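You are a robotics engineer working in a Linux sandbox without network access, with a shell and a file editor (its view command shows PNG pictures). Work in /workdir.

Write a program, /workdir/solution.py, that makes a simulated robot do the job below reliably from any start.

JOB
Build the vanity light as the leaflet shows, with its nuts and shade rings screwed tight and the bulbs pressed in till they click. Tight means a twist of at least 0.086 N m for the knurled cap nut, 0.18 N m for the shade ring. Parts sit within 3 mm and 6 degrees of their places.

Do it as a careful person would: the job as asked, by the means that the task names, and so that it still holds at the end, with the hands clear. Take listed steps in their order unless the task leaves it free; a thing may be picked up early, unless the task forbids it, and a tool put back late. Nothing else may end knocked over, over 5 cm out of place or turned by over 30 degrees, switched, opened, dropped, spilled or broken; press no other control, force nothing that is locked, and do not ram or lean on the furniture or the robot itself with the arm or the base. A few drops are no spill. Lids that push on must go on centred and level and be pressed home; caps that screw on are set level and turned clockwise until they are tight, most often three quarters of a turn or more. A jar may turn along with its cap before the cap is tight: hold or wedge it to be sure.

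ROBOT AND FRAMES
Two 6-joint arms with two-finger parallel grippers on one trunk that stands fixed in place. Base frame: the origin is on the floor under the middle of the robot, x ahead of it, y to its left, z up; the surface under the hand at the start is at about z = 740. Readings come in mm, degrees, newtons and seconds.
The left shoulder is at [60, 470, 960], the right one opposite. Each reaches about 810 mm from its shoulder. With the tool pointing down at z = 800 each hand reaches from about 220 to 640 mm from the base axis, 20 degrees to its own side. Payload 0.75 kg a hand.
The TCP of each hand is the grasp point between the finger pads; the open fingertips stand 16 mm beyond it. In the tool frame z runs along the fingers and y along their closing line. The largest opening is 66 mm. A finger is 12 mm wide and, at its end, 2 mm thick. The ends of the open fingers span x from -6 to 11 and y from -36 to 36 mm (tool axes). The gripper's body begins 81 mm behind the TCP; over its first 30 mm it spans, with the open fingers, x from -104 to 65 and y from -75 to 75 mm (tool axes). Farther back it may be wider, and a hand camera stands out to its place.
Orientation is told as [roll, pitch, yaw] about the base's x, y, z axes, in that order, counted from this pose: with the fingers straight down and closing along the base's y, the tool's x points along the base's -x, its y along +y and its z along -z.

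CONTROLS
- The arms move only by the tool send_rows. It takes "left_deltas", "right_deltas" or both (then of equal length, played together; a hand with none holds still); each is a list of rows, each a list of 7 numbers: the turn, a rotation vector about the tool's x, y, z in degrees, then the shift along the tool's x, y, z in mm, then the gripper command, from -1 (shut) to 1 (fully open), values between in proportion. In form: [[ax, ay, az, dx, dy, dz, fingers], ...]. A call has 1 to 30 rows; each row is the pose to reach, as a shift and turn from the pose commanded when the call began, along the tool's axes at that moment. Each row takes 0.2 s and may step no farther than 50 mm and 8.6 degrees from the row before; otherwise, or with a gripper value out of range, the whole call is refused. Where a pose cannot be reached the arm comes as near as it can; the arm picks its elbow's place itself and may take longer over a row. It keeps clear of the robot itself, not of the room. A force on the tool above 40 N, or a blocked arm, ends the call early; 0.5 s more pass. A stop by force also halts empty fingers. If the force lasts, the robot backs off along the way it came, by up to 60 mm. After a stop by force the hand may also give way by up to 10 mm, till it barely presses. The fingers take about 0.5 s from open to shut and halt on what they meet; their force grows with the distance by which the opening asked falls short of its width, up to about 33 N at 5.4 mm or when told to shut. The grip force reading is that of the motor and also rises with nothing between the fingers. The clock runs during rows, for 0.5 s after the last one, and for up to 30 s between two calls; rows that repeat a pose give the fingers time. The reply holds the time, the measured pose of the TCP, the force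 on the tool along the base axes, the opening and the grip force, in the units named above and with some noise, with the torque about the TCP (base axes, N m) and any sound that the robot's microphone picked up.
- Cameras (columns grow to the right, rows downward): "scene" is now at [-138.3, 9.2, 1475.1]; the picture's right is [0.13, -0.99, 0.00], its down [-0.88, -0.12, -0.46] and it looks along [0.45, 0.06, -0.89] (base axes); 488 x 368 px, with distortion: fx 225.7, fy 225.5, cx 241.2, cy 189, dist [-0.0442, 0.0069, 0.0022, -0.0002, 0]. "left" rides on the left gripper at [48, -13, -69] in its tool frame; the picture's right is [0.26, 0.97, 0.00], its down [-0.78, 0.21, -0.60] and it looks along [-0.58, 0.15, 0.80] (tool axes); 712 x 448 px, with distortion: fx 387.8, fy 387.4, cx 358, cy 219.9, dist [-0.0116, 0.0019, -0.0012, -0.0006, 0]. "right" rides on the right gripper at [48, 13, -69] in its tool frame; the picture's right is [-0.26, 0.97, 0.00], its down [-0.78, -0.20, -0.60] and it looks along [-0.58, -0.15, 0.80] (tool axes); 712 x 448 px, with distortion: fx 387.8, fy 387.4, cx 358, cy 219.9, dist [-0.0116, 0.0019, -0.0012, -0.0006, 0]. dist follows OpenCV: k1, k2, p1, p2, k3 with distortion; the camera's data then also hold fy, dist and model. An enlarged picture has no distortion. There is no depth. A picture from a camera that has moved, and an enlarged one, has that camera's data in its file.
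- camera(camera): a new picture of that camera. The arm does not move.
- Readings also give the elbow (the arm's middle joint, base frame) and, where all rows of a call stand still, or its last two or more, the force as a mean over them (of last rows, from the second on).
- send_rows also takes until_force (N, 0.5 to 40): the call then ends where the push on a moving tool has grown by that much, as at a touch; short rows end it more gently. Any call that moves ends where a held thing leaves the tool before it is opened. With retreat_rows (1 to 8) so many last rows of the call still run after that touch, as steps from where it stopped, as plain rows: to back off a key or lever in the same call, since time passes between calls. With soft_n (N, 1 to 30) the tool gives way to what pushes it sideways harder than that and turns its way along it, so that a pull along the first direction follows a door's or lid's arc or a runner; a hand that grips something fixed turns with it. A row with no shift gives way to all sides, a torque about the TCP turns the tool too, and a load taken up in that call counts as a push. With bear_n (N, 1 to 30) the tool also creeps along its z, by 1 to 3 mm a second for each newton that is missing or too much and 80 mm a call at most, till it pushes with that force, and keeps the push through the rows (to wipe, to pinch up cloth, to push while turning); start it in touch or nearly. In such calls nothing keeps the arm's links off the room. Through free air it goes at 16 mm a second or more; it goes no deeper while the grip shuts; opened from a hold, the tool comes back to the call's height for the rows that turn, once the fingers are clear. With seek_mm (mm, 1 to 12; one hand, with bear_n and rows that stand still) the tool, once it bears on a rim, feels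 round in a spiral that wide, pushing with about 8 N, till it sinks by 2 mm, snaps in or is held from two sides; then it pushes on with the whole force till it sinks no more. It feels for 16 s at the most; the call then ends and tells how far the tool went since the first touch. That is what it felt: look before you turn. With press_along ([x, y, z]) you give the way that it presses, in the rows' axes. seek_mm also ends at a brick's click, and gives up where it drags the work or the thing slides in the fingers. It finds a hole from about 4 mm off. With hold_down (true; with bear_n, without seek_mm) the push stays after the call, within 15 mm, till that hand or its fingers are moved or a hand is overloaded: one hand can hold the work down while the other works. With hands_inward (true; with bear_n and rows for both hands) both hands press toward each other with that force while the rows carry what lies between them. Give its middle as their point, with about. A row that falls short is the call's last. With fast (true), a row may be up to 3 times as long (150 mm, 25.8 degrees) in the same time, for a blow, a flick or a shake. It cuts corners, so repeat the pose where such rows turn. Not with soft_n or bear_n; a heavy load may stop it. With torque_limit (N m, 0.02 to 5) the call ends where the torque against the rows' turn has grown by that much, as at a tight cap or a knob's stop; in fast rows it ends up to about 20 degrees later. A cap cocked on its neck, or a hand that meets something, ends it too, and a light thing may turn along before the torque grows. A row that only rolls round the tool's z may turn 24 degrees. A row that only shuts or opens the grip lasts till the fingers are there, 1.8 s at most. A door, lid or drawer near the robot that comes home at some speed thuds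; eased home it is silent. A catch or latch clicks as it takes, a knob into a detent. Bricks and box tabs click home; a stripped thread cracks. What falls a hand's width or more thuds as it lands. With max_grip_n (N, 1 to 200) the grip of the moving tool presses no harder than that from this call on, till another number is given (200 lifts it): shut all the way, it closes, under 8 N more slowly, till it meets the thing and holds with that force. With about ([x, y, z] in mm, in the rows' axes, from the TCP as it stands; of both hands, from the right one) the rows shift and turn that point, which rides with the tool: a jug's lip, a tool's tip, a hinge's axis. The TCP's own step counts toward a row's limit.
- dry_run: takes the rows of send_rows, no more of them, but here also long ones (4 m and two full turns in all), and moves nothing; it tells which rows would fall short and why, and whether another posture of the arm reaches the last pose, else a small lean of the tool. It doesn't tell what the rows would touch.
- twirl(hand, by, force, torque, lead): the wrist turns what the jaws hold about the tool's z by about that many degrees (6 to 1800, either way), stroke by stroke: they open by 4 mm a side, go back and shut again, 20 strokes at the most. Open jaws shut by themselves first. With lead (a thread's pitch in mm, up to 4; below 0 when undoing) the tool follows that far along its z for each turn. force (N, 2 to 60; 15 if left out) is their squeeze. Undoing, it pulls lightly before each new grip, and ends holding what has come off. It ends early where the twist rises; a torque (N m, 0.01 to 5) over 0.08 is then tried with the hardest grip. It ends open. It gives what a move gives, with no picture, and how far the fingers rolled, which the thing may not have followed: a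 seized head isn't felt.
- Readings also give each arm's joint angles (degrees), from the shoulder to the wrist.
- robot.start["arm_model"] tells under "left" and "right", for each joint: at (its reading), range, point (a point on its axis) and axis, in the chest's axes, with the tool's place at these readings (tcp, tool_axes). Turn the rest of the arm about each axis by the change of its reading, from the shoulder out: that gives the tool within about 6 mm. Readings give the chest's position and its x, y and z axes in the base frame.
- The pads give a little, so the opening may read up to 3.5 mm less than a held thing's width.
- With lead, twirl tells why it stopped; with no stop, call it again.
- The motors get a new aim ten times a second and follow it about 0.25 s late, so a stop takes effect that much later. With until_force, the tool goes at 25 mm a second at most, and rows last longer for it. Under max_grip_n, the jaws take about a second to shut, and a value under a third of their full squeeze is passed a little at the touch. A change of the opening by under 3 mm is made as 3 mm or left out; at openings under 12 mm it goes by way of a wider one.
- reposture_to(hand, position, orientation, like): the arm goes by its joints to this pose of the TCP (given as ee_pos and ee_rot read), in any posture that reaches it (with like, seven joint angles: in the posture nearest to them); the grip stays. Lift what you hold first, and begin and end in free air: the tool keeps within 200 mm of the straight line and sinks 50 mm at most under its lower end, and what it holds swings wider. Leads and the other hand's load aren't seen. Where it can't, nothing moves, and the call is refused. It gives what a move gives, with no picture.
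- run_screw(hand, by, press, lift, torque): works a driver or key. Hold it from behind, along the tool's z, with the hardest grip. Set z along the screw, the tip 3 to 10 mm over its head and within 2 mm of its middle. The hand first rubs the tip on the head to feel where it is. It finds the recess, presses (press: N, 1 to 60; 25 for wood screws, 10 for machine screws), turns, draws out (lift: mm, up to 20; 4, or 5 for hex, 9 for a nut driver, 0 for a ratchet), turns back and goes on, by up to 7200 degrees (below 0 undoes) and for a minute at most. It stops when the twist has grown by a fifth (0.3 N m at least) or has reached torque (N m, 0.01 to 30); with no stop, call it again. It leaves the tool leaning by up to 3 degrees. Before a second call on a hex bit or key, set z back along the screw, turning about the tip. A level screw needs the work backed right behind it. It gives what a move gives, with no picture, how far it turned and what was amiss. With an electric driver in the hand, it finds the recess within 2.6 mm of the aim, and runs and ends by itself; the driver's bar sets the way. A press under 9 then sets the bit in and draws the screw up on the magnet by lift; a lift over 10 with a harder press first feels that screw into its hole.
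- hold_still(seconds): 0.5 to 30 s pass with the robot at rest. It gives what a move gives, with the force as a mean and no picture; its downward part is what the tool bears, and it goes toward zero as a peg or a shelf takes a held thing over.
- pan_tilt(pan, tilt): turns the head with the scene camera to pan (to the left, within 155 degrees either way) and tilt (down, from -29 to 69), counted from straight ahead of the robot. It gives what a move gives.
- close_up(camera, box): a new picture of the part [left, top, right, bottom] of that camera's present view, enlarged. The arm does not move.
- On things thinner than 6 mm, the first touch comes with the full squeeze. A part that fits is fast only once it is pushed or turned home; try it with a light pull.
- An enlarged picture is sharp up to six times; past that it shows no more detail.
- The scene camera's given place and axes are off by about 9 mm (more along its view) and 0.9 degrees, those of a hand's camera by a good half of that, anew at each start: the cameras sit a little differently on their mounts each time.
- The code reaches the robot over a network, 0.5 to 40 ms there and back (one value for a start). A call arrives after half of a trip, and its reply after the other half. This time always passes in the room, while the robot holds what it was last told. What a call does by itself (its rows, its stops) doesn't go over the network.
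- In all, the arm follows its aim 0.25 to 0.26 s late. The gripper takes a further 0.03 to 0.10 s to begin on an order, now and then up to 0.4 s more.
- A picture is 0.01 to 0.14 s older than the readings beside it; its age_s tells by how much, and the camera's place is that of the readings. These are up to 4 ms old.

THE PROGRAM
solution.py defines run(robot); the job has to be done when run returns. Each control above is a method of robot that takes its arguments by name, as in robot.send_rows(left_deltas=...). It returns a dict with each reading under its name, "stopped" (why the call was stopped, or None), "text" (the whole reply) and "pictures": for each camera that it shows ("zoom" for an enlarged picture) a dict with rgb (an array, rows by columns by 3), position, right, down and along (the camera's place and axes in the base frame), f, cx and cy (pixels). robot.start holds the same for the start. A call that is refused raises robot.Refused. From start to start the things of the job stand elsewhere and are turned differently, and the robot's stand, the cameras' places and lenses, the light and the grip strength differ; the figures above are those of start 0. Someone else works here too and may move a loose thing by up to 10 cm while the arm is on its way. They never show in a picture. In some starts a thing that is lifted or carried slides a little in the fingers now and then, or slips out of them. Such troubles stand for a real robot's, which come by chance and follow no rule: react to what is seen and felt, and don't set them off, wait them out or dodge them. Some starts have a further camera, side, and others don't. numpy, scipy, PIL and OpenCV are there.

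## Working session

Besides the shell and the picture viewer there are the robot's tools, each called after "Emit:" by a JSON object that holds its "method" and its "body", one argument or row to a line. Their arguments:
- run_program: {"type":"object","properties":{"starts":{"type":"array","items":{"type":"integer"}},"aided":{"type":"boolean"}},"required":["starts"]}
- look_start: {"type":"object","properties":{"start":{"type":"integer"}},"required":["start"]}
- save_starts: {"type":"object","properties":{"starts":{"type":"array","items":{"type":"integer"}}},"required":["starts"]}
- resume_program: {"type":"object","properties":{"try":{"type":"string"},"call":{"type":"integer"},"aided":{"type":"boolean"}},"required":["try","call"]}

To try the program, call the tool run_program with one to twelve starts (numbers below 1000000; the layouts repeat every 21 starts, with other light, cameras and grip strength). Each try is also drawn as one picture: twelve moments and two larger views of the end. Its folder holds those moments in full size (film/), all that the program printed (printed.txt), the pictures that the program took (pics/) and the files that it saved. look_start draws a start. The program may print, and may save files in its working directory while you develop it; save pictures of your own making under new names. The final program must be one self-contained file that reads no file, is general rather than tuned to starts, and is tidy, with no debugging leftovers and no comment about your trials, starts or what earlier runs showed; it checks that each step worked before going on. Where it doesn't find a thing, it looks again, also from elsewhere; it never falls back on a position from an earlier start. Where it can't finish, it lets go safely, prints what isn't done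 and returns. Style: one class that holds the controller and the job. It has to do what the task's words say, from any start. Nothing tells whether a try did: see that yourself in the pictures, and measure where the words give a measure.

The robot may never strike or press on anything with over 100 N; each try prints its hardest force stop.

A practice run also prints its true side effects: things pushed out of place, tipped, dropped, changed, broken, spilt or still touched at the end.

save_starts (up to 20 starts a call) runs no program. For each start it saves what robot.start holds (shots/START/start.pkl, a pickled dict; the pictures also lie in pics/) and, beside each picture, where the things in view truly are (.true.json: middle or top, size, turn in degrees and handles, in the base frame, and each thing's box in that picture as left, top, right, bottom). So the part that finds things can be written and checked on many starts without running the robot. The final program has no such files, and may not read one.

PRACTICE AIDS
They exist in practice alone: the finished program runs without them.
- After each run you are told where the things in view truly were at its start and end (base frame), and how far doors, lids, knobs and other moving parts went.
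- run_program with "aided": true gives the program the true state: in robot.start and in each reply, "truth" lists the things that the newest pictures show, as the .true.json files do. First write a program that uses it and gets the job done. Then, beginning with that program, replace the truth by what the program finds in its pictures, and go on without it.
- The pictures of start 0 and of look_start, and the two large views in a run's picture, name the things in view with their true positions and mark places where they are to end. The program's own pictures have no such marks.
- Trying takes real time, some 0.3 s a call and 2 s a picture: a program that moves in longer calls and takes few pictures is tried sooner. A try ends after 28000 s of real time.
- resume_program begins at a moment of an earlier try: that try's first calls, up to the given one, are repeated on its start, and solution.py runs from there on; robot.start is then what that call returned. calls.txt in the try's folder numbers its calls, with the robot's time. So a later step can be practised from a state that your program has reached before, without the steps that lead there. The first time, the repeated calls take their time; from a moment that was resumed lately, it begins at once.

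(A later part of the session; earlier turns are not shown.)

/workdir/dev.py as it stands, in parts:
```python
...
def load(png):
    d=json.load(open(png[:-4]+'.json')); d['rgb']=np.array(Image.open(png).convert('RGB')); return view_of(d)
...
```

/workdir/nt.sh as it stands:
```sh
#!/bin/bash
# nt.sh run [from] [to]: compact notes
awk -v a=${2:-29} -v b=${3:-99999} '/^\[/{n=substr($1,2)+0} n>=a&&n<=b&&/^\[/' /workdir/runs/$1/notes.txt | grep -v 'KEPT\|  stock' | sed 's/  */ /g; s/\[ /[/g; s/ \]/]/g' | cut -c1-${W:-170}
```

```bash
cd /workdir && python3 gs.py 022
```

```text
== 022_start39
30 L0 E (g49.4 h-4.5)g49.4 tips50.2 z60 t2> 49/60/t2 49/62/t2 STOP 40/65/t0 40/65/t0 40/65/t0 40/65/t0 40/65/t0 40/65/t0 40/65/t2 STOP PUT
54 L0 (g7.4 h-0.3) |z863 t7 s0.77 at[5,-20,13] H:lies otherwise in  |z862 t12 s0.77 at[5,-20,13] 7/29/t13 T[-2.2,-3.0,78.9] 7/27/t14 D[-0.9,0.3,77.3] seat s0.89 h36 true 785]0
70 L10 A (g48.2 h-0.3)g48.2 tips53.9 z60 t4> 48/61/t4 39/65/t1 24/90/t0 PUT
82 L0 (g7.9 h1.2) |z860 t12 s0.76 at[5,-20,15] 8/29/t12 T[-0.9,-2.2,78.9] 8/28/t13 D[-0.3,1.1,77.8] seat s0.83 h37 true 785]0
96 L10 B (g48.4 h-1.1)g48.4 tips51.1 z59 t0> 48/60/t0 48/63/t0 STOP 43/59/t0 0/59/t0 LOST 0/59/t0
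110 L10 C (g48.2 h-0.4)g48.2 tips51.5 z63 t10> 48/63/t10 48/64/t10 STOP 42/65/t3 30/65/t1 24/06/t3 PUT
127 L20  H:d not get to its p
133 L20 (g8.2 h1.9) |z860 t22 s0.64 at[13,20,16] H:lies otherwise in  |z863 t11 s0.64 at[13,20,16] 6/27/t12 T[2.4,1.5,77.4] 7/27/t14 D[-1.6,1.0,77.4] seat s0.91 h36 true 785]0
END [([427, 155, 785], 0), ([432, 15, 785], 0)] 
== 022_start40
33 L0 A (g48.2 h0.3)g48.2 tips54.6 z59 t2> 48/60/t2 48/61/t1 23/84/t1 PUT
45 L0 (g7.6 h1.0) |z865 t10 s0.82 at[4,-20,13] 8/29/t13 7/29/t13 T[-0.4,-2.5,81.1] 8/29/t13 D[-0.6,-1.2,81.2] seat s0.75 h75 true 823]26 H:is not seen on its
59 L23 B (g48.4 h-0.7)g48.4 tips19.4 z23 t26> 48/24/t26 48/27/t26 STOP 43/24/t27 0/23/t28 LOST 0/23/t28 H:is not seen on its
76 L22 C (g49.6 h-0.9)g49.6 tips18.3 z23 t28> 50/23/t28 50/25/t28 50/28/t28 50/29/t28 50/32/t28 50/32/t28 24/51/t28 PUT
92 L0 (g8.4 h0.7) |z861 t12 s0.72 at[4,21,16] 8/29/t13 T[0.2,2.7,77.7] 8/28/t14 D[-0.4,-1.1,77.0] seat s0.85 h36 true 785]0
107 L1 E (g49.6 h-0.7)g49.6 tips53.2 z60 t2> 50/60/t3 50/63/t2 30/66/t2 30/66/t2 30/66/t2 30/66/t2 30/66/t4 STOP STOP PUT
127 L0 (g8.1 h1.5) |z865 t9 s0.80 at[4,-21,12] |z864 t13 s0.82 at[4,-21,12] 8/30/t12 T[-0.5,-1.6,79.6] 8/29/t13 D[-0.7,0.7,79.4] seat s0.75 h74 true 823]30 H:is not seen on its
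144 L19 A (g48.3 h-1.1)g48.3 tips19.5 z23 t30> 48/23/t30 48/23/t30 48/27/t30 STOP LOST 0/51/t0
159 L0 B (g48.0 h-3.1)g48.0 tips48.4 z62 t7> 48/62/t7 45/65/t6 STOP 44/64/t5 42/64/t5 40/69/t7 STOP STOP STOP STOP STOP STOP LOST
END [([381, 244, 785], 0), ([262, 351, 751], 0), ([551, 407, 747], 169)] 
== 022_start42
33 L1 C (g49.0 h-3.6)g49.0 tips50.6 z60 t2> 49/60/t2 49/63/t3 49/63/t2 STOP 44/66/t11 40/83/t10 24/82/t11 24/19/t13 PUT
53 L0 (g8.2 h1.6) |z862 t11 s0.79 at[4,-21,15] 8/28/t13 T[-2.6,-1.9,78.4] 8/28/t14 D[0.5,-0.2,78.3] seat s0.80 h61 true 812]16 H:is not seen on its
68 L36 E (g49.0 h-4.3)g49.0 tips05.2 z12 t16> 49/12/t16 49/12/t16 49/14/t16 49/17/t16 49/20/t16 24/37/t16 PUT
85 L0 (g8.5 h1.2) |z861 t12 s0.78 at[5,-20,15] 8/30/t13 T[-1.6,-2.3,79.3] 8/28/t14 D[-0.6,1.5,77.9] seat s0.87 h36 true 785]0
98 L9 A (g49.6 h0.3)g49.6 tips55.7 z59 t2> 50/61/t1 25/67/t2 24/93/t2 PUT
111 L0 (g8.5 h1.4) |z861 t11 s0.74 at[4,-21,15] 8/30/t13 T[-1.4,-1.9,79.4] 8/30/t13 D[0.4,1.2,79.1] seat s0.88 h36 true 785]0
128 L10 B (g48.3 h-1.8)g48.3 tips51.0 z59 t1> 48/59/t1 48/62/t1 STOP 41/75/t1 24/73/t1 24/14/t1 PUT
144 L20 (g8.2 h1.9) |z860 t13 s0.77 at[-2,-20,17] 6/27/t14 T[0.3,2.4,78.6] 6/26/t15 D[-0.4,0.4,77.7] seat s0.81 h74 true 823]19 H:is not seen on its
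159 L41 C (g49.3 h-0.2)g49.3 tips22.6 z23 t19> 49/26/t19 49/29/t19 49/33/t19 24/34/t10 24/62/t10 PUT
174 L20  STOP(g6.8 h1.9) |z859 t11 s0.79 at[1,-20,17] 6/27/t12 T[0.7,1.9,78.7] 6/26/t13 D[-0.1,0.2,77.7] seat s0.77 h74 true 822]18 H:is not seen on its
189 L19 E (g49.6 h-2.1)g49.6 tips15.4 z22 t18> 50/24/t18 50/28/t18 50/31/t18 STOP 24/49/t18 PUT
206 L20 (g7.8 h0.7) |z859 t10 s0.75 at[3,-21,16] 8/28/t12 T[0.4,1.5,79.5] 8/27/t13 D[-0.4,-0.2,78.5]
END [([444, 149, 785], 0), ([443, 290, 785], 0), ([444, 10, 812], 16)] 
== 022_start43
33 L10 E (g49.7 h0.8)g49.7 tips56.1 z60 t2> 50/60/t2 50/60/t2 25/66/t1 24/91/t1 PUT
47 L0 (g7.3 h0.7) |z863 t11 s0.80 at[5,-20,13] 8/29/t12 T[-1.0,-2.2,79.4] 8/29/t13 D[0.1,0.5,79.1] seat s0.76 h74 true 823]38 H:is not seen on its
61 L12 A (g48.6 h-0.7)g48.6 tips21.2 z23 t39> 49/23/t39 49/27/t39 STOP LOST 0/68/t161 H:s not found 
113 L10 B (g49.7 h0.1)g49.7 tips55.0 z60 t3> 50/64/t3 STOP 41/65/t1 24/65/t0 24/05/t2 PUT
128 L0 (g8.6 h1.0) |z861 t11 s0.79 at[5,-21,13] 9/29/t12 T[-1.4,-0.4,79.6] 9/29/t13 D[-0.3,-0.5,79.3] seat s0.81 h73 true 822]18 H:is not seen on its
143 L30 C (g49.9 h-3.3)g49.9 tips15.5 z22 t18> 50/22/t18 50/26/t18 50/28/t18 50/30/t18 50/30/t18 STOP LOST 0/23/t35 H:is not seen on its
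162 L13 E (g49.1 h-2.5)g49.1 tips19.5 z24 t35> 49/25/t35 49/25/t36 49/26/t36 49/26/t36 40/34/t33 24/55/t34 PUT
177 L10 (g8.6 h0.6) |z860 t11 s0.82 at[4,-21,15] 9/28/t12 T[-1.1,-1.5,78.3] 9/27/t12 D[0.2,0.0,77.9] seat s0.78 h72 true 823]26 H:is not seen on its
193 L1 A (g31.7 h-1.8)g31.7 tips15.9 z23 t41> 32/23/t41 32/23/t41 32/24/t41 32/23/t41 32/24/t41 32/25/t41 32/27/t41 32/41/t43
END [([392, 124, 777], 163), ([437, 286, 841], 43), ([573, 195, 759], 0)] 
== 022_start44
30 L0 A (g49.7 h-2.2)g49.7 tips52.7 z60 t4> 50/61/t4 50/64/t4 24/85/t2 PUT
44 L0 (g7.8 h1.1) |z858 t12 s0.77 at[5,-20,15] 8/28/t12 T[-2.2,-1.0,77.5] 8/28/t13 D[-0.1,-0.3,77.3] seat s0.80 h37 true 785]0
59 L1 B (g48.5 h-4.2)g48.5 tips49.0 z61 t5> 48/62/t5 48/62/t5 STOP 42/66/t5 43/61/t17 0/61/t17 LOST 0/61/t17
76 L10 C (g49.5 h-0.6)g49.5 tips52.9 z60 t3> 50/61/t3 STOP 43/65/t1 STOP 43/65/t1 43/83/t2 24/80/t2 24/19/t3 PUT
94 L0 (g8.5 h1.1) |z863 t11 s0.78 at[5,-21,15] 8/29/t12 T[-1.2,-2.0,78.5] 8/28/t13 D[0.3,-0.4,77.8] seat s0.80 h37 true 785]0
109 L7 E (g49.0 h-1.2)g49.0 tips56.0 z63 t16> 49/63/t16 44/65/t16 30/66/t20 30/66/t20 30/66/t20 30/66/t20 30/66/t20 30/66/t20 30/66/t22 PUT
132 L0 (g8.3 h1.4) |z860 t12 s0.76 at[4,-20,16] 8/28/t12 T[-2.3,2.2,77.2] 8/27/t13 D[0.7,-0.2,76.6] seat s0.78 h36 true 785]0
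END [([430, 204, 785], 0), ([434, 65, 785], 0), ([426, 344, 785], 0)] 
== 022_start45
33 L11 B (g49.7 h-0.3)g49.7 tips52.2 z60 t2> 50/60/t2 50/62/t2 STOP 44/59/t0 0/59/t0 LOST 0/59/t0
49 L10 C (g49.4 h-0.2)g49.4 tips52.0 z60 t1> 49/63/t1 STOP 45/64/t5 STOP 42/78/t7 24/76/t7 24/18/t9 PUT
65 L0 (g8.4 h1.5) |z861 t12 s0.81 at[4,-21,15] 8/28/t13 T[-1.0,-1.7,79.5] 8/27/t14 D[-0.3,0.6,78.7] seat s0.65 h73 true 823]33 H:is not seen on its
78 L18 E (g49.9 h-4.3)g49.9 tips17.1 z24 t33> 50/25/t33 50/27/t33 50/29/t33 50/32/t33 24/50/t33 PUT
94 L10 (g8.6 h0.3) |z859 t9 s0.79 at[4,-21,15] 9/29/t12 T[-1.6,-2.2,79.1] 9/28/t13 D[-0.4,-1.0,78.2] seat s0.68 h72 true 824]31 H:is not seen on its
107 L9  LOST H:is not where it wa H:is not seen on its
114 L18 A (g49.7 h-1.3)g49.7 tips20.1 z25 t31> 50/26/t31 50/26/t31 50/26/t31 50/32/t31 25/51/t32 PUT
131 L10 (g8.5 h1.5) |z861 t12 s0.82 at[4,-21,16] 8/28/t12 T[-1.8,-2.9,79.2] 8/27/t12 D[-1.1,1.2,78.0] seat s0.52 h46 true 823]40 H:is not seen on its
146 L0  LOST H:is not where it wa H:is not seen on its H:is not seen on its H:is not seen on its H:is not seen on its
162 L10 B (g49.8 h-3.5)g49.8 tips16.3 z24 t40> 50/25/t39 43/37/t39 24/35/t34 24/62/t34 PUT
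177 L10 (g8.4 h0.6) |z862 t11 s0.81 at[4,-21,16] 8/28/t12 T[-2.0,-1.6,78.1] 8/28/t12 D[0.5,-0.2,77.6] seat s0.78 h36 true 785]0
191 L19 C (g49.8 h-0.8)g49.8 tips52.3 z59 t0> 41/65/t2 STOP 41/65/t1 43/61/t24 0/61/t23 LOST 0/61/t23
205 L25 E (g48.5 h0.6)g48.5 tips58.6 z62 t23> 35/65/t22 24/92/t23 PUT
217 L10 (g7.7 h2.3)
END [([492, 240, 785], 0), ([643, 357, 778], 0), ([623, 145, 759], 0)] 
== 022_start46
30 L0 C (g49.7 h-2.3)g49.7 tips49.0 z59 t2> 50/60/t2 50/61/t2 50/63/t2 STOP 42/65/t1 40/79/t3 24/79/t3 24/18/t5 PUT
52 L0 (g7.9 h-0.4) |z862 t10 s0.83 at[5,-21,15] 8/29/t12 T[-1.4,-2.5,79.9] 8/28/t13 D[0.0,0.1,78.8] seat s0.82 h37 true 785]0
70 L10 E (g49.7 h1.2)g49.7 tips56.9 z60 t2> 50/60/t2 40/65/t0 24/68/t2 24/94/t2 PUT
84 L0 (g8.3 h0.5) |z860 t10 s0.80 at[4,-21,15] 8/29/t12 T[-1.2,-2.9,78.6] 8/28/t13 D[-0.1,1.3,78.0] seat s0.90 h37 true 785]0
99 L10 A (g48.2 h-0.8)g48.2 tips54.9 z60 t3> 48/63/t2 24/89/t2 PUT
112 L20 (g7.9 h2.0) |z860 t13 s0.70 at[7,-21,16] 8/29/t12 T[-1.5,-0.1,78.2] 8/28/t13 D[0.2,1.0,77.6] seat s0.91 h36 true 785]0
END [([443, 150, 785], 0), ([443, 290, 785], 0), ([442, 10, 785], 0)] 
== 022_start48
30 L10 A (g49.8 h0.8)g49.8 tips54.7 z60 t3> 50/61/t3 24/67/t1 24/94/t1 PUT
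45 L0 (g8.0 h0.7) |z865 t9 s0.78 at[4,-20,15] 8/28/t12 T[-1.6,-3.1,78.5] 8/28/t13 D[-1.9,0.5,78.2] seat s0.77 h75 true 823]20 H:is not seen on its
62 L24 B (g49.8 h1.6)g49.8 tips20.5 z24 t20> 50/25/t20 50/26/t20 STOP 44/32/t19 48/32/t19 STOP LOST 0/17/t75 H:s not found 
121 L10 C (g49.2 h-1.6)g49.2 tips51.5 z61 t5> 40/66/t1 STOP 44/64/t6 48/64/t6 STOP LOST 0/59/t0
137 L11 E (g48.1 h-1.3)g48.1 tips52.6 z60 t2> 48/63/t2 30/65/t0 24/93/t1 PUT
151 L0 (g8.6 h0.8) |z860 t11 s0.78 at[5,-21,15] 9/28/t12 T[-0.8,-2.0,78.3] 9/28/t13 D[0.4,0.0,77.8] seat s0.90 h37 true 785]0
166 L20 A (g49.6 h-1.1)g49.6 tips54.5 z60 t3> 30/66/t1 23/90/t4 PUT
180 L0 (g8.2 h0.2) |z861 t10 s0.72 at[4,-21,15] 8/36/t5 8/35/t8 T[-2.6,-2.7,78.3] 8/35/t8 D[-1.1,-1.5,78.0] seat s0.72 h85 true 834]11 H:is not seen on its
196 L33 B (g49.6 h-2.1)g49.6 tips28.7 z13 t84> 50/13/t82 STOP 43/25/t36 43/23/t42 0/23/t42 LOST 0/23/t42
END [([442, 176, 767], 139), ([492, 341, 785], 0), ([491, 197, 823], 42)] 
```

```bash
cd /workdir
W=230 ./nt.sh 022_start43 45 62; cat src/look.py
```

```text
[45 49.6] put down [-0.79 0.99 4.08 0.14 -0.1 0.3]
[47 52.0] PICK gasket left cost 7.1 grip 1 [594.67 562.7 749.] lean 0 d 540 q456 [2. 65. -18.] to 0.0
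[49 53.3] fixture hidden
[49 53.3] part 0.87 0.87 n175 [0.22 -0.04 2.02] axis [0.01 0.01 1.] z 751.0
[50 54.6] settle [-0.2 -1.41 -0.94 0.04 0.34 0.08]
[51 55.6] gap 7.3 high 0.7
[52 56.9] DELIVER gasket cost 2.8 0.0 lean 12 d 514 q456 [15. 68. 3.]
[54 59.8] TR load [444.0, 147.0, 863.0] t 11
[54 59.8] load 0.80 n170 [-0.1 0.62 -0.65 1.01 -1.28 -0.02] at [4.84 -20.28 13.12] gap 7.5
[54 59.8] calib 0.69 n412 chi 2 [-1.34 -0.53 -0.49 -0.2 0.32 -0.04] fixture [-0.2 0.3 -0.19]
[55 61.2] settle [0.7 1.1 0.05 0.18 -0. 0.06]
[56 62.0] settle [-0.08 -0.7 1.43 -0.38 0.04 0.09]
[57 63.0] TR gap 7.5 F 30.9 [442.0, 147.0, 829.0] t 12
[57 63.0] tipped [-0.99 -2.22 79.38] gap 7.5
[58 63.7] TR gap 7.5 F 31.3 [443.0, 150.0, 829.0] t 13
[58 63.7] drawn [0.14 0.46 79.09] gap 7.5
[61 66.4] calib 0.48 n381 chi 9 [-0.06 -1.46 -1.98 -0.43 -0.01 0.32] fixture [-0.25 -0.88 0.16]
[61 66.4] seat 0.76 0.76 n155 [-1.82 0.38 74.38] tilt 36.6 want 33.8
[61 66.4] TRUE [440.0, 148.0, 823.0] tilt 38 est-true [7.9 -3. 2.]
[61 66.4] HITCH the gasket is not seen on its seat
[61 66.4] PICK gasket left cost 17.6 grip 11 [448.85 145.72 823.38] lean 12 d 510 q456 [-12. 68. -69.] to [349.67 372.04]

    # ------------------------------------------------------------ looking

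    def snap(self, arm, box=None):
        """A picture from the hand, or an enlarged part of it."""
        if box is None:
            view = view_of(self.robot.camera(camera=arm.name)["pictures"][arm.name])
        else:
            view = view_of(self.robot.close_up(camera=arm.name, box=[float(v) for v in box])["pictures"]["zoom"])
        view.arm, view.q, view.gap, view.enlarged = arm, arm.q, arm.gap, box is not None
        return self.placed(view)

    def placed(self, view):
        """Gives a view its camera's pose and what blocks it, by the present calibration."""
        view.tool = self.tool(view.arm, view.q)
        view.T = view.tool @ view.arm.mount
        view.screens = [(solid, view.tool) for solid in finger_screens(view.gap)]
        return view

    def find_mount(self, arm, views):
        """Finds how the camera sits on the hand from where the fingers show."""
        rgb = np.median([view.rgb for view in views], 0).astype(np.uint8)
        still = [Record(**{**vars(view), "T": pose(), "screens": []}) for view in views]
        blend = Record(**{**vars(still[0]), "image": smoothed(rgb)})
        solids = [(solid, inverse(camera_mount(arm.side))) for solid in fingers(views[0].gap)]
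        starts = [(score, pose(np.r_[shift * (100 + depth) / blend.f, depth])) for depth in range(-16, 17, 4)
                  for score, shift in scored_shifts(blend, edges_of(blend, [(s, shifted(T, UP * depth)) for s, T in solids]), 90, 2)]
        fits = [fit_body([blend], solids, T, spread_of(6, 0.6), reaches=(14, 8, 4, 2), prior=pose())
                for _, T in sorted(starts, key=lambda start: -start[0])[:8]]
        fit = fit_body(still, solids, max(fits, key=lambda f: f.score).T, spread_of(5, 0.5), reaches=(4, 2, 2), prior=pose())
        arm.mount = camera_mount(arm.side) @ inverse(fit.T)
        return fit.score

    def pose_of(self, part):
        """Where a part is: on the fixture, in a hand or by itself."""
        arm = next((arm for arm in self.arms if arm.held and arm.held.part is part), None)
        return self.tool(arm) @ arm.held.T if arm else self.fixture @ part.T if part.slot else part.T

    def landmarks(self):
        """The solids that show the fixture's place, in its frame; how far each can be trusted, since some parts
        sit with play; and the parts that only hide them."""
        marks, trust, screens = list(FIXTURE), [1.0] * len(FIXTURE), []
        for part in self.parts:
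            if part.slot and part.slot.done and part.kind not in ("bar", "cup"):
                marks.append((SHAPES[part.kind], part.T))
                trust.append(1.0 if part.kind in THREADS else 0.12)
            else:
                screens.append((SHAPES[part.kind], self.pose_of(part)))
        return marks, np.array(trust), screens

    def fit_fixture(self, view, guesses, spread, radius):
        """The best fit of the fixture within radius pixels of any guessed pose, or None if it is out of sight."""
        marks, trust, screens = self.landmarks()
        starts = []
        for T in guesses:
            edges = edges_of(view, [(shape, T @ P) for shape, P in marks], screens + view.screens, 7)
            if len(edges.X) >= 25:
                middle, share = edges.X.mean(0), min(1, len(edges.X) / 200) ** 0.3
                starts += [(score * share, shifted(T, on_level(view, project(view, middle) + shift, middle[2]) - middle), T)
                           for score, shift in (scored_shifts(view, edges, radius, 2) if radius > 16 else [(1, 0)])]
        fits = [fit_body([view], marks, start, spread, screens, (12, 8, 4, 2), T, trust)
                for _, start, T in sorted(starts, key=lambda start: -start[0])[:4]]
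        return max(fits, key=lambda fit: fit.score * min(1, fit.count / 200) ** 0.3, default=None)

    def sight_fixture(self, view, least=25, score=0.38):
        """Fits the fixture near where it is expected, and learns from that. Tells whether it was there,
        or None if too little of it is in sight."""
        J, scatter = self.sighting_model(view)
        spread = 3 * (J @ self.doubt @ J.T + scatter)
        edges = edges_of(view, [(shape, self.fixture @ T) for shape, T in FIXTURE], view.screens, 10)
        rows = normal_rows(view, edges, self.fixture[:3, 3])
        radius = min(2 * math.sqrt(((rows @ spread) * rows).sum(1).max(initial=0)), 70)
        yaws = (0, -0.05, 0.05) if spread[5, 5] > 0.04 ** 2 else (0,)
        fit = self.fit_fixture(view, [moved(self.fixture, [0, 0, 0, 0, 0, yaw]) for yaw in yaws], spread, radius)
        if fit is None or fit.count < least:
            self.note('    fixture hidden')  #dbg
            return None
        if fit.score < score:
            self.note('    fixture not seen %.2f n%d' % (fit.score, fit.count))  #dbg
            return False
        self.calibrate(view, fit)
        return True

    def fit_part(self, view, kind, guesses, spread, slack, screens=(), tries=3):
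        """The best fit of a part to a view, from the likeliest of the guessed poses and their shifts by up to slack mm."""
        shape, starts, screens = SHAPES[kind], [], list(screens)
        for T in guesses:
            middle = carry(T, shape.middle)
            edges, scale = edges_of(view, [(shape, T)], screens + view.screens), carry(inverse(view.T), middle)[2] / view.f[0]
            for score, shift in scored_shifts(view, edges, slack / scale, 2) if len(edges.X) > 10 else []:
                starts.append((score * len(edges.X) ** 0.15, pose(middle + view.T[:3, :2] @ shift * scale, T), pose(middle, T)))
        fits = [fit_body([view], [(shape, pose(-shape.middle))], start, spread, screens, (8, 5, 3, 2), prior)
                for _, start, prior in sorted(starts, key=lambda start: -start[0])[:tries]]
        fit = max(fits, key=lambda fit: fit.score * fit.count ** 0.15, default=Record(T=guesses[0] @ pose(shape.middle), score=0.0, count=0))
        fit.T = fit.T @ pose(-shape.middle)
        return self.judged(fit, view, kind, screens)

    @staticmethod
    def judged(fit, view, kind, screens):
        """Gives a fit its worth, which also counts its colour and how much of the part shows."""
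        shape = SHAPES[kind]
        fit.kind, fit.view, fit.place = kind, view, carry(fit.T, shape.middle)
        step = 5 * max(np.linalg.norm(fit.place - view.T[:3, 3]) - 0.5 * min(shape.size, 100), 40) / view.f[0]
        fit.share = fit.count / len(outline(shape, carry(inverse(fit.T), view.T[:3, 3]), step)[0])
        colour, (low, high) = colour_of(view, shape, fit.T, screens + view.screens), np.transpose([*COLOURS[kind], (-0.9, 9)])
        odd = np.linalg.norm(colour - np.clip(colour, low, high))
        near = np.linalg.norm(fit.place - view.T[:3, 3]) < 220
        shown = min(1, fit.share / (0.45 if kind == "bar" else 0.65) * (1 + 0.3 * near))
        fit.worth = fit.score * shown ** 0.6 / (1 + (odd / (0.9 if near else 0.3)) ** 2)
        return fit

    def sight_load(self, view):
        """Measures how the part lies in the fingers. If that is not nearly as it was thought, the way has to be planned anew."""
        held = view.arm.held
        kind, was, by_side = held.part.kind, held.T, held.part.kind in ("gasket", "shade")
        axes = np.kron(np.eye(2), view.tool[:3, :3])
        spread = axes @ spread_of([2.5, 1.0 + 3 * by_side, 2.5], [2.5 + 2.5 * by_side, 5, 2.5]) @ axes.T
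        rolls, fits = np.arange(-2, 3) * 0.12 if by_side else (0,), []
        for swings, slack in ((2, 6), (7, 14)):
            guesses = [view.tool @ pose([3, 0, 12], turn([a, 0.15 * b, 0])) @ pose([-3, 0, -12]) @ was
                       for a in rolls for b in range(-swings, swings + 1)]
            fits.append(self.fit_part(view, kind, guesses, spread, slack, tries=5))
            if fits[-1].score > 0.55:
                break
        fit = max(fits, key=lambda fit: fit.score)
        self.note('    load %.2f n%d' % (fit.score, fit.count), difference(inverse(view.tool) @ fit.T, held.T) * D6, 'at', (inverse(view.tool) @ fit.T)[:3, 3], 'gap', view.gap)  #dbg
        if fit.score > 0.35:
            held.T = inverse(view.tool) @ fit.T
        if fit.score <= 0.35 or degrees_between(was[:3, 2], held.T[:3, 2]) > 10:
            held.misses += 1
            raise Hitch(f"the {kind} lies otherwise in the fingers")

    def sight_post(self, view, slot):
        """The best fit of a slot's part to its post, and its height there. A gasket may hang on the socket's edge."""
        spec = KINDS[slot.kind]
        guesses = [pose([0, slot.y, z]) for z in np.arange(spec.seat, spec.entry + 1, 5)]
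        if slot.kind == "gasket":
            guesses += [pose([0, slot.y, 72.5], turn(0.44 * R[:, 0])) for R in spins(2, np.arange(8) * math.pi / 4)]
        fit = self.fit_part(view, slot.kind, [self.fixture @ T for T in guesses], spread_of([1.5, 1.5, 4], [4, 4, 1]), 3,
                            self.in_the_way(self.standing(slot.part)))
        fit.height = fit.T[2, 3] - MAT
        self.note('    seat %.2f %.2f n%d' % (fit.worth, fit.score, fit.count), (inverse(self.fixture) @ fit.T)[:3, 3] - [0, slot.y, 0], 'tilt %.1f' % degrees_between(fit.T[:3, 2], UP), 'want', spec.seat)  #dbg
        return fit
```

```bash
cd /workdir && cat > an70.py <<'E'
import pickle,glob,re,numpy as np,sys
from scipy.spatial.transform import Rotation
np.set_printoptions(precision=1,suppress=True,linewidth=200)
DOWN=np.diag([-1,1,-1.])
for d in sorted(glob.glob('runs/%s_start*'%sys.argv[1])):
    st,log=pickle.load(open(d+'/log.pkl','rb'))
    notes=open(d+'/notes.txt').read().split('\n')
    print('==',d)
    for l in notes:
        m=re.match(r'\[(\d+) \S+\]\s+drawn',l)
        if not m: continue
        n=int(m.group(1))
        out=[]
        r=log[n-1][2]
        arm='left' if r['left_finger_gap']<12 else 'right'
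        R=Rotation.from_euler('xyz',r[arm+'_ee_rot'],degrees=True).as_matrix()@DOWN
        p=np.array(r[arm+'_ee_pos'])
        def g(k):
            L=[t for t in log[k][2].get('truth',[]) if 'gasket' in t['name']]
            if not L: return None
            return min(L,key=lambda t:np.linalg.norm(np.array(t['centre'])[:2]-p[:2]))
        t0=g(n-1)
        if t0 is None: continue
        u=p-np.array(t0['centre']); y=R[:,1]*np.sign(R[:,1]@u); y[2]=0; y/=np.linalg.norm(y); x=np.cross(y,[0,0,1])
        for k in range(n-2,min(n+3,len(log))):
            t=g(k)
            if t is None: continue
            c=np.array(t['centre'])-t0['centre']
            out.append('(%+.0f %+.0f %d t%d)'%(c@x,c@y,t['centre'][2],t['tilt']))
        f=[np.array(log[k][2][arm+'_force']) for k in (n-3,n-2,n-1,n)]
        q=[np.array(log[k][2][arm+'_ee_pos']) for k in (n-2,n-1,n,n+1)]
        print(n,' '.join(out),'| moved',[round(float((b-a)@y),1) for a,b in zip(q,q[1:])][:2],'dz %.1f'%(q[2]-q[1])[2],'Fy',[round(float(v@y),1) for v in f],'Fz',[round(float(v[2]),1) for v in f])
E
python3 an70.py 022
```

```text
== runs/022_start39
67 (+2 -4 829 t13) (+0 +0 827 t14) (+0 -1 785 t0) (+0 -1 785 t0) (+0 -1 785 t0) | moved [2.8, 5.3] dz 1.8 Fy [-0.1, -0.9, -2.0, 2.2] Fz [1.6, 4.9, 1.2, 2.2]
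93 (+2 -4 829 t12) (+0 +0 828 t13) (-1 -1 785 t0) (-1 -1 785 t0) (-1 -1 785 t0) | moved [2.6, 1.9] dz 1.0 Fy [0.5, 1.0, -1.1, 0.7] Fz [1.7, 4.1, 4.0, 1.2]
147 (-0 -4 827 t12) (+0 +0 827 t14) (+1 +1 785 t0) (+1 +1 785 t0) (+1 +1 785 t0) | moved [3.4, 0.3] dz 0.0 Fy [-2.2, -0.9, 0.4, 1.4] Fz [3.5, 4.0, 2.4, 2.3]
== runs/022_start40
56 (+1 -1 829 t13) (+0 +0 829 t13) (-1 +1 823 t26) (-1 +1 823 t26) (-1 +1 823 t26) | moved [0.6, 3.6] dz 1.8 Fy [-0.4, -1.5, -1.2, 1.5] Fz [7.5, 15.4, 8.9, 3.5]
102 (+1 -4 829 t13) (+0 +0 828 t14) (+1 -1 785 t0) (+1 -1 785 t0) (+1 -1 785 t0) | moved [3.2, 3.3] dz 1.1 Fy [0.5, -1.0, 1.1, 1.7] Fz [3.7, 2.7, 2.1, 6.4]
141 (+1 -2 830 t12) (+0 +0 829 t13) (+0 +0 828 t12) (-1 -2 823 t30) (-1 -2 823 t30) | moved [1.4, 4.2] dz 0.9 Fy [-0.5, 0.2, 0.6, 3.1] Fz [3.4, 6.0, 3.2, 7.7]
== runs/022_start42
65 (-1 -4 828 t13) (+0 +0 828 t14) (-1 +1 812 t16) (-1 +1 812 t16) (-1 +1 812 t16) | moved [3.1, 5.0] dz 1.0 Fy [0.7, -0.6, -1.0, 0.8] Fz [2.5, 4.8, 3.0, 5.7]
95 (+2 -3 830 t13) (+0 +0 828 t14) (+1 +0 785 t0) (+1 +0 785 t0) (+1 +0 785 t0) | moved [2.9, 2.4] dz 1.6 Fy [0.0, -0.1, 0.5, 1.3] Fz [1.6, 3.6, 0.8, 5.4]
123 (+0 -4 830 t13) (+0 +0 830 t13) (-1 -1 785 t0) (-1 -1 785 t0) (-1 -1 785 t0) | moved [3.3, 1.6] dz 0.1 Fy [-1.1, -1.3, -0.6, -0.3] Fz [2.6, 2.6, 3.5, 7.3]
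156 (+0 -2 827 t14) (+0 +0 826 t15) (-0 +1 823 t19) (-0 +1 823 t19) (-0 +1 823 t19) | moved [1.8, 2.3] dz 1.1 Fy [6.6, 1.2, -1.6, 0.1] Fz [-2.2, 3.8, 4.3, 6.8]
186 (+0 -2 827 t12) (+0 +0 826 t13) (-0 +1 822 t18) (-0 +1 822 t18) (-0 +1 822 t18) | moved [1.5, 5.1] dz 2.0 Fy [1.4, 2.6, -3.5, 0.8] Fz [2.8, 5.7, 3.9, 4.7]
216 (-1 -2 828 t12) (+0 +0 827 t13) (-2 -0 812 t16) (-2 -0 812 t16) | moved [1.5, 4.4] dz 1.2 Fy [1.9, 0.1, 0.9, 4.7] Fz [2.5, 3.8, 2.4, 4.5]
== runs/022_start43
58 (+2 -3 829 t12) (+0 +0 829 t13) (+0 +0 828 t13) (-0 -4 823 t38) (-0 -4 823 t38) | moved [2.3, 6.0] dz 1.2 Fy [0.8, 0.1, -0.4, 1.4] Fz [2.2, 11.4, 2.9, 3.4]
140 (-1 -1 829 t12) (+0 +0 829 t13) (-1 +1 822 t19) (-1 +1 822 t18) (-1 +1 822 t18) | moved [0.5, 3.6] dz 1.4 Fy [0.8, -0.8, -0.6, -0.0] Fz [-2.1, 6.0, 3.2, 13.5]
190 (-1 -3 828 t12) (+0 +0 827 t12) (+0 +0 827 t12) (-1 -2 823 t26) (-1 -2 823 t26) | moved [1.8, 4.4] dz 1.2 Fy [0.6, -0.3, -1.8, 2.5] Fz [-3.4, 4.3, 2.8, 4.7]
== runs/022_start44
54 (-1 -2 828 t12) (+0 +0 828 t13) (-1 -0 785 t0) (-1 -0 785 t0) (-1 -0 785 t0) | moved [1.6, 3.0] dz 1.3 Fy [0.7, -0.8, -1.2, -0.2] Fz [2.6, 6.5, 5.2, 8.8]
106 (-0 -1 829 t12) (+0 +0 828 t13) (-1 +0 785 t0) (-1 +0 785 t0) (-1 +0 785 t0) | moved [1.9, 3.2] dz 1.5 Fy [0.7, 1.5, -1.7, 1.2] Fz [1.9, 2.4, 3.6, 7.0]
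147 (-1 -4 828 t12) (+0 +0 827 t13) (-2 -1 785 t0) (-2 -1 785 t0) (-2 -1 785 t0) | moved [3.6, 3.0] dz 1.8 Fy [3.2, -9.9, -11.3, -0.3] Fz [2.6, 2.0, 1.4, 4.2]
== runs/022_start45
75 (+1 -3 828 t13) (+0 +0 827 t14) (+0 +0 827 t13) (+0 -2 823 t33) (+0 -2 823 t33) | moved [2.0, 5.2] dz 1.2 Fy [-0.9, -0.4, -0.6, 0.4] Fz [2.3, 7.8, 4.0, 4.9]
104 (-0 -1 829 t12) (+0 +0 828 t13) (+0 +1 827 t14) (-0 -1 824 t31) (-0 -1 824 t31) | moved [1.3, 5.1] dz 1.4 Fy [-1.0, -0.8, -0.1, 0.9] Fz [2.7, 6.2, 2.9, 10.7]
143 (+1 -4 828 t12) (+0 +0 827 t12) (+0 +0 827 t12) (+3 -3 823 t40) (+3 -3 823 t40) | moved [3.5, 4.8] dz 1.3 Fy [0.4, -1.1, -1.7, -0.8] Fz [-1.9, 5.8, 3.6, 6.3]
188 (-1 -3 828 t12) (+0 +0 828 t12) (+0 +0 827 t12) (-1 -1 785 t0) (-1 -1 785 t0) | moved [2.2, 5.4] dz 1.2 Fy [0.0, -0.3, -0.9, 0.4] Fz [2.3, 6.5, 5.6, 7.1]
== runs/022_start46
65 (+0 -3 829 t12) (+0 +0 828 t13) (-1 -0 785 t0) (-1 -0 785 t0) (-1 -0 785 t0) | moved [2.5, 2.3] dz 0.6 Fy [-0.7, -0.9, -2.3, -0.5] Fz [1.3, 2.3, 0.9, 6.9]
94 (+2 -4 829 t12) (+0 +0 828 t13) (+1 -1 785 t0) (+1 -1 785 t0) (+1 -1 785 t0) | moved [3.5, 2.8] dz 1.0 Fy [0.4, -0.2, 0.0, 2.0] Fz [3.2, 3.5, 1.4, 4.9]
123 (+1 -1 829 t12) (+0 +0 828 t13) (-0 -1 785 t0) (-0 -1 785 t0) (-0 -1 785 t0) | moved [1.7, 4.4] dz 0.8 Fy [1.4, 0.5, -1.5, 2.3] Fz [3.3, 3.4, 3.6, 1.1]
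== runs/022_start48
57 (+3 -2 828 t12) (+0 +0 828 t13) (+1 +2 823 t20) (+1 +2 823 t20) (+1 +2 823 t20) | moved [2.3, 4.4] dz 1.6 Fy [0.3, -0.0, -2.6, -1.6] Fz [3.3, 8.5, 5.0, 10.2]
163 (+1 -2 828 t12) (+0 +0 828 t13) (-2 +1 785 t0) (-2 +1 785 t0) (-2 +1 785 t0) | moved [2.0, 3.7] dz 1.4 Fy [-0.3, -0.6, -1.1, -0.4] Fz [1.9, 9.0, 7.7, 9.5]
193 (-0 -1 835 t8) (+0 +0 835 t8) (+1 +1 835 t9) (-0 -1 834 t11) (-0 -1 834 t11) | moved [1.5, 4.9] dz 1.2 Fy [-0.9, -0.8, -3.0, -2.3] Fz [8.7, 11.3, 8.7, 14.1]
```

```bash
cd /workdir && grep -h -A6 "POST gasket" runs/019_start*/notes.txt runs/018_start*/notes.txt runs/020_start*/notes.txt 2>/dev/null | grep -E "POST|pushed|seat|TRUE|HITCH" | cut -c1-130 | head -70; grep -n "gasket" old/src_019/work.py | head -20
```

```text
[337 475.5] POST gasket 0.0 left lean 0 d 519 q456 [ 2. 72. -0.]
[339 478.3]     pushed to 75.5 want 59.5 [-0.5, 2.3, 19.4]
[340 479.6] HITCH the gasket is stuck on its socket
[342 481.4] POST gasket 0.0 left lean 0 d 514 q456 [ 2. 71. 89.]
[345 485.1]     pushed to 60.1 want 59.5 [3.1, -2.4, 12.8]
[380 529.0] POST gasket -140.0 left lean 6 d 593 q456 [ 2. 84. -0.]
[382 531.7]     pushed to 77.2 want 59.5 [4.8, -6.7, 16.0]
[383 533.1] HITCH the gasket is stuck on its socket
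[385 534.8] POST gasket -140.0 left lean 6 d 588 q456 [ 2. 82. 90.]
[387 537.6]     pushed to 62.2 want 59.5 [2.7, -2.9, 13.1]
[385 562.5] POST gasket 0.0 left lean 0 d 579 q456 [ 0. 81.  0.]
[387 565.4]     pushed to 75.6 want 59.5 [6.6, -6.1, 18.6]
[388 566.7] HITCH the gasket is stuck on its socket
[390 568.5] POST gasket 0.0 left lean 0 d 574 q456 [ 0. 79. 89.]
[392 571.5]     pushed to 62.6 want 59.5 [1.8, -2.4, 7.3]
[274 404.8] POST gasket 0.0 left lean 0 d 509 q456 [-5. 67. -0.]
[276 407.6]     pushed to 67.4 want 59.5 [2.8, -0.4, 17.5]
[277 408.9] HITCH the gasket is stuck on its socket
[279 410.6] POST gasket 0.0 left lean 0 d 504 q456 [-5. 66. 89.]
[281 413.5]     pushed to 67.9 want 59.5 [-1.8, 1.6, 18.7]
[282 414.8] HITCH the gasket is stuck on its socket
[284 416.1] POST gasket 0.0 left lean 0 d 508 q456 [-5. 67. 45.]
[286 418.9]     pushed to 58.0 want 59.5 [-0.8, -1.5, 5.0]
[306 442.7] POST gasket 140.0 left lean 0 d 436 q456 [-5. 58. -0.]
[308 445.4]     pushed to 73.9 want 59.5 [0.4, -0.4, 20.9]
[309 446.8] HITCH the gasket is stuck on its socket
[311 448.6] POST gasket 140.0 left lean 0 d 431 q456 [-5. 57. 89.]
[313 451.5]     pushed to 60.2 want 59.5 [0.4, 0.2, 5.7]
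[333 476.7] POST gasket -140.0 left lean 4 d 594 q456 [-5. 83. -0.]
[337 481.1]     pushed to 72.7 want 59.5 [3.2, -5.5, 14.6]
[338 482.4] HITCH a move was stopped: stopped in row 4 (left hand): the force on the tool passed its limit at 40 N (the readings a
[342 485.9] POST gasket -140.0 left lean 4 d 588 q456 [-5. 81. 90.]
[344 488.6]     pushed to 69.8 want 59.5 [4.6, -4.5, 16.6]
[345 489.9] HITCH the gasket is stuck on its socket
[351 495.6] POST gasket -140.0 left lean 0 d 594 q456 [-5. 87. -0.]
[353 498.2]     pushed to 75.1 want 59.5 [4.8, -5.7, 20.7]
[354 499.6] HITCH the gasket is stuck on its socket
[356 501.3] POST gasket -140.0 left lean 0 d 589 q456 [-5. 85. 90.]
[358 504.2]     pushed to 80.5 want 59.5 [-2.5, 5.0, 29.4]
[359 505.5] HITCH the gasket is stuck on its socket
[361 506.8] POST gasket -140.0 left lean 0 d 592 q456 [-5. 86. 45.]
[366 511.8]     pushed to 58.4 want 59.5 [6.8, -8.2, 12.9]
[264 383.1] POST gasket 140.0 left lean 0 d 471 q456 [ 2. 64. -0.]
[268 387.3]     pushed to 75.1 want 59.5 [1.0, -1.3, 18.9]
[269 388.6] HITCH the gasket is stuck on its socket
[271 390.3] POST gasket 140.0 left lean 0 d 466 q456 [ 2. 63. 89.]
[273 393.3]     pushed to 66.5 want 59.5 [-1.9, 0.2, -4.5]
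[274 394.6] HITCH the gasket is stuck on its socket
[278 397.5] POST gasket 140.0 left lean 0 d 469 q456 [ 2. 63. 45.]
[280 400.2]     pushed to 59.7 want 59.5 [1.5, 0.4, 7.2]
[329 460.8] POST gasket 0.0 left lean 0 d 528 q456 [ 1. 72. -0.]
[331 463.5]     pushed to 74.0 want 59.5 [-0.8, -0.9, 18.9]
[332 464.8] HITCH the gasket is stuck on its socket
[334 466.6] POST gasket 0.0 left lean 0 d 523 q456 [ 1. 71. 89.]
[339 471.6]     pushed to 59.5 want 59.5 [1.6, -1.1, 8.7]
[283 420.4] POST gasket 0.0 left lean 0 d 462 q456 [-1. 63. -0.]
[286 424.0]     pushed to 63.8 want 59.5 [-0.8, -0.3, 15.3]
[337 484.4] POST gasket 140.0 left lean 0 d 415 q456 [-0. 58. -0.]
[339 487.2]     pushed to 65.9 want 59.5 [1.0, -0.5, 12.6]
[340 488.5] HITCH the gasket is stuck on its socket
[342 490.4] POST gasket 140.0 left lean 0 d 409 q456 [-1. 57. 89.]
[344 493.6]     pushed to 83.3 want 59.5 [-4.6, 0.2, 5.3]
[345 494.9] HITCH the gasket is stuck on its socket
[349 497.9] POST gasket 140.0 left lean 0 d 413 q456 [-1. 58. 44.]
[352 501.5]     pushed to 67.9 want 59.5 [0.0, 1.9, 22.6]
[353 502.8] HITCH the gasket is stuck on its socket
[355 504.6] POST gasket 140.0 left lean 0 d 413 q456 [ -1.  58. -45.]
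[357 507.6]     pushed to 61.6 want 59.5 [1.5, -0.8, 8.3]
[596 835.2] POST gasket -140.0 left lean 0 d 544 q456 [-1. 76. -0.]
[598 838.0]     pushed to 84.4 want 59.5 [-11.5, 12.5, 30.3]
40:        if part.kind == "gasket":
41:            self.feel_for_gasket(arm)
49:        self.go(arm, self.tool(arm, self.raised(arm, self.tool(arm), 22)), pace=0.05 if part.kind == "gasket" else 0.3)
52:    def feel_for_gasket(self, arm):
53:        """A gasket lies on a stand that is a little wider than itself. The fingers work their way up or down
54:        till their gap tells that they hold the gasket alone."""
55:        least, most = KINDS["gasket"].gaps
134:        if slot.kind == "gasket":
146:        part.T = pose([0, slot.y, KINDS[slot.kind].rest if slot.kind != "gasket" else KINDS["gasket"].seat], spun if slot.kind == "bar" else None)
```

```bash
cd /workdir && for s in 39 40 42 43 44 45 46 48; do grep -h " ease " runs/022_start$s/notes.txt | sed 's/.*ease \[//; s/\]//' | awk '{ if ($1==0 && $2==0 && $3==0) printf "\n"; else printf "%.1f ", $3 }' | tr '\n' '|' ; echo; done; cat src/arms.py | sed -n 1,111p | grep -n -A14 "def friction"; grep -n "LEAST_STEP" src/arms.py; grep -n -B2 -A22 "def over_post" src/*.py | cut -d- -f3- | head -40
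```

```text
|0.7 1.7 5.5 5.8 5.9 5.9 6.0 |1.2 6.3 |1.0 3.6 |0.3 1.4 7.8 
|0.7 2.3 |1.2 4.2 |0.4 2.2 5.8 6.0 8.9 |0.5 4.2 6.8 6.9 7.0 7.1 |0.3 0.5 4.1 |0.7 3.3 
|0.1 2.6 3.6 4.0 22.5 |0.1 0.5 2.4 5.9 8.2 |1.4 8.7 |-0.0 3.0 |3.1 6.2 10.5 |2.2 6.0 8.5 
|-0.2 0.4 8.6 |-0.2 3.1 |3.0 |0.0 3.6 6.2 7.9 |1.2 1.5 1.7 2.1 13.1 |-0.5 -0.4 -0.4 -0.5 0.1 1.2 3.4 
|0.9 3.7 |0.9 1.2 4.1 |0.5 6.8 6.7 25.1 |0.3 2.8 5.6 5.6 5.6 5.7 5.7 
|0.4 3.0 |3.3 6.0 24.2 |1.6 3.6 6.2 8.2 |0.2 0.4 1.2 6.6 |1.8 |4.2 4.4 26.4 |9.2 
|0.6 1.7 4.0 5.3 20.4 |0.1 5.9 9.7 |3.3 
|1.2 8.7 |0.9 1.6 |6.7 8.4 |3.5 9.3 |9.3 |0.5 3.8 
64:def friction(q):
65-    """How far each joint's command leads it while it turns down (first row) or up (second row)."""
66-    reach = np.hypot(*forward(q)[:2, 3]) / 460
67-    return np.radians([[-0.17, -0.25 - 2.2 * reach, -0.8, -0.2, -0.35, -0.25], [0.17, -0.35 * reach, 0.2, 0.2, 0.28, 0.25]])
68-
69-
70-def camera_mount(side):
71-    """The hand camera's pose in the tool's frame, as drawn."""
72-    along = unit([-0.5777, 0.153 * side, 0.8018])
73-    right = unit(np.cross(along, UP))
74-    return pose([48, -13 * side, -69], np.c_[right, np.cross(along, right), along])
75-
76-
77-def fingers(gap, grown=0.0):
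78-    """The ends of both fingers as solids in the tool's frame."""
9:LEAST_STEP = np.radians([0.05, 0.15, 0.15, 0.05, 0.05, 0.1])
        return best[1]

src/plan.py:176:    def over_post(self, slot, height):
        """An arm, and a pose for it with the fingertips at that height of a post and the last joint's axis
        through the post there, as upright as the reach allows."""
        point = carry(self.fixture, [0, slot.y, height])
        arm = self.nearest_arm(point)
        bearing = math.atan2(*(point - arm.shoulder)[1::-1])
        for lean in np.radians(np.arange(0, 25, 0.5)):
            T = pose(point, spins(2, bearing) @ spins(1, -lean) @ DOWN) @ pose([0, 0, -FINGERTIP]) @ moved(pose(), arm.error[12:])
            if self.joints(arm, T)[1] < 590:
                return arm, T
        raise Hitch("the fixture is out of reach")
```

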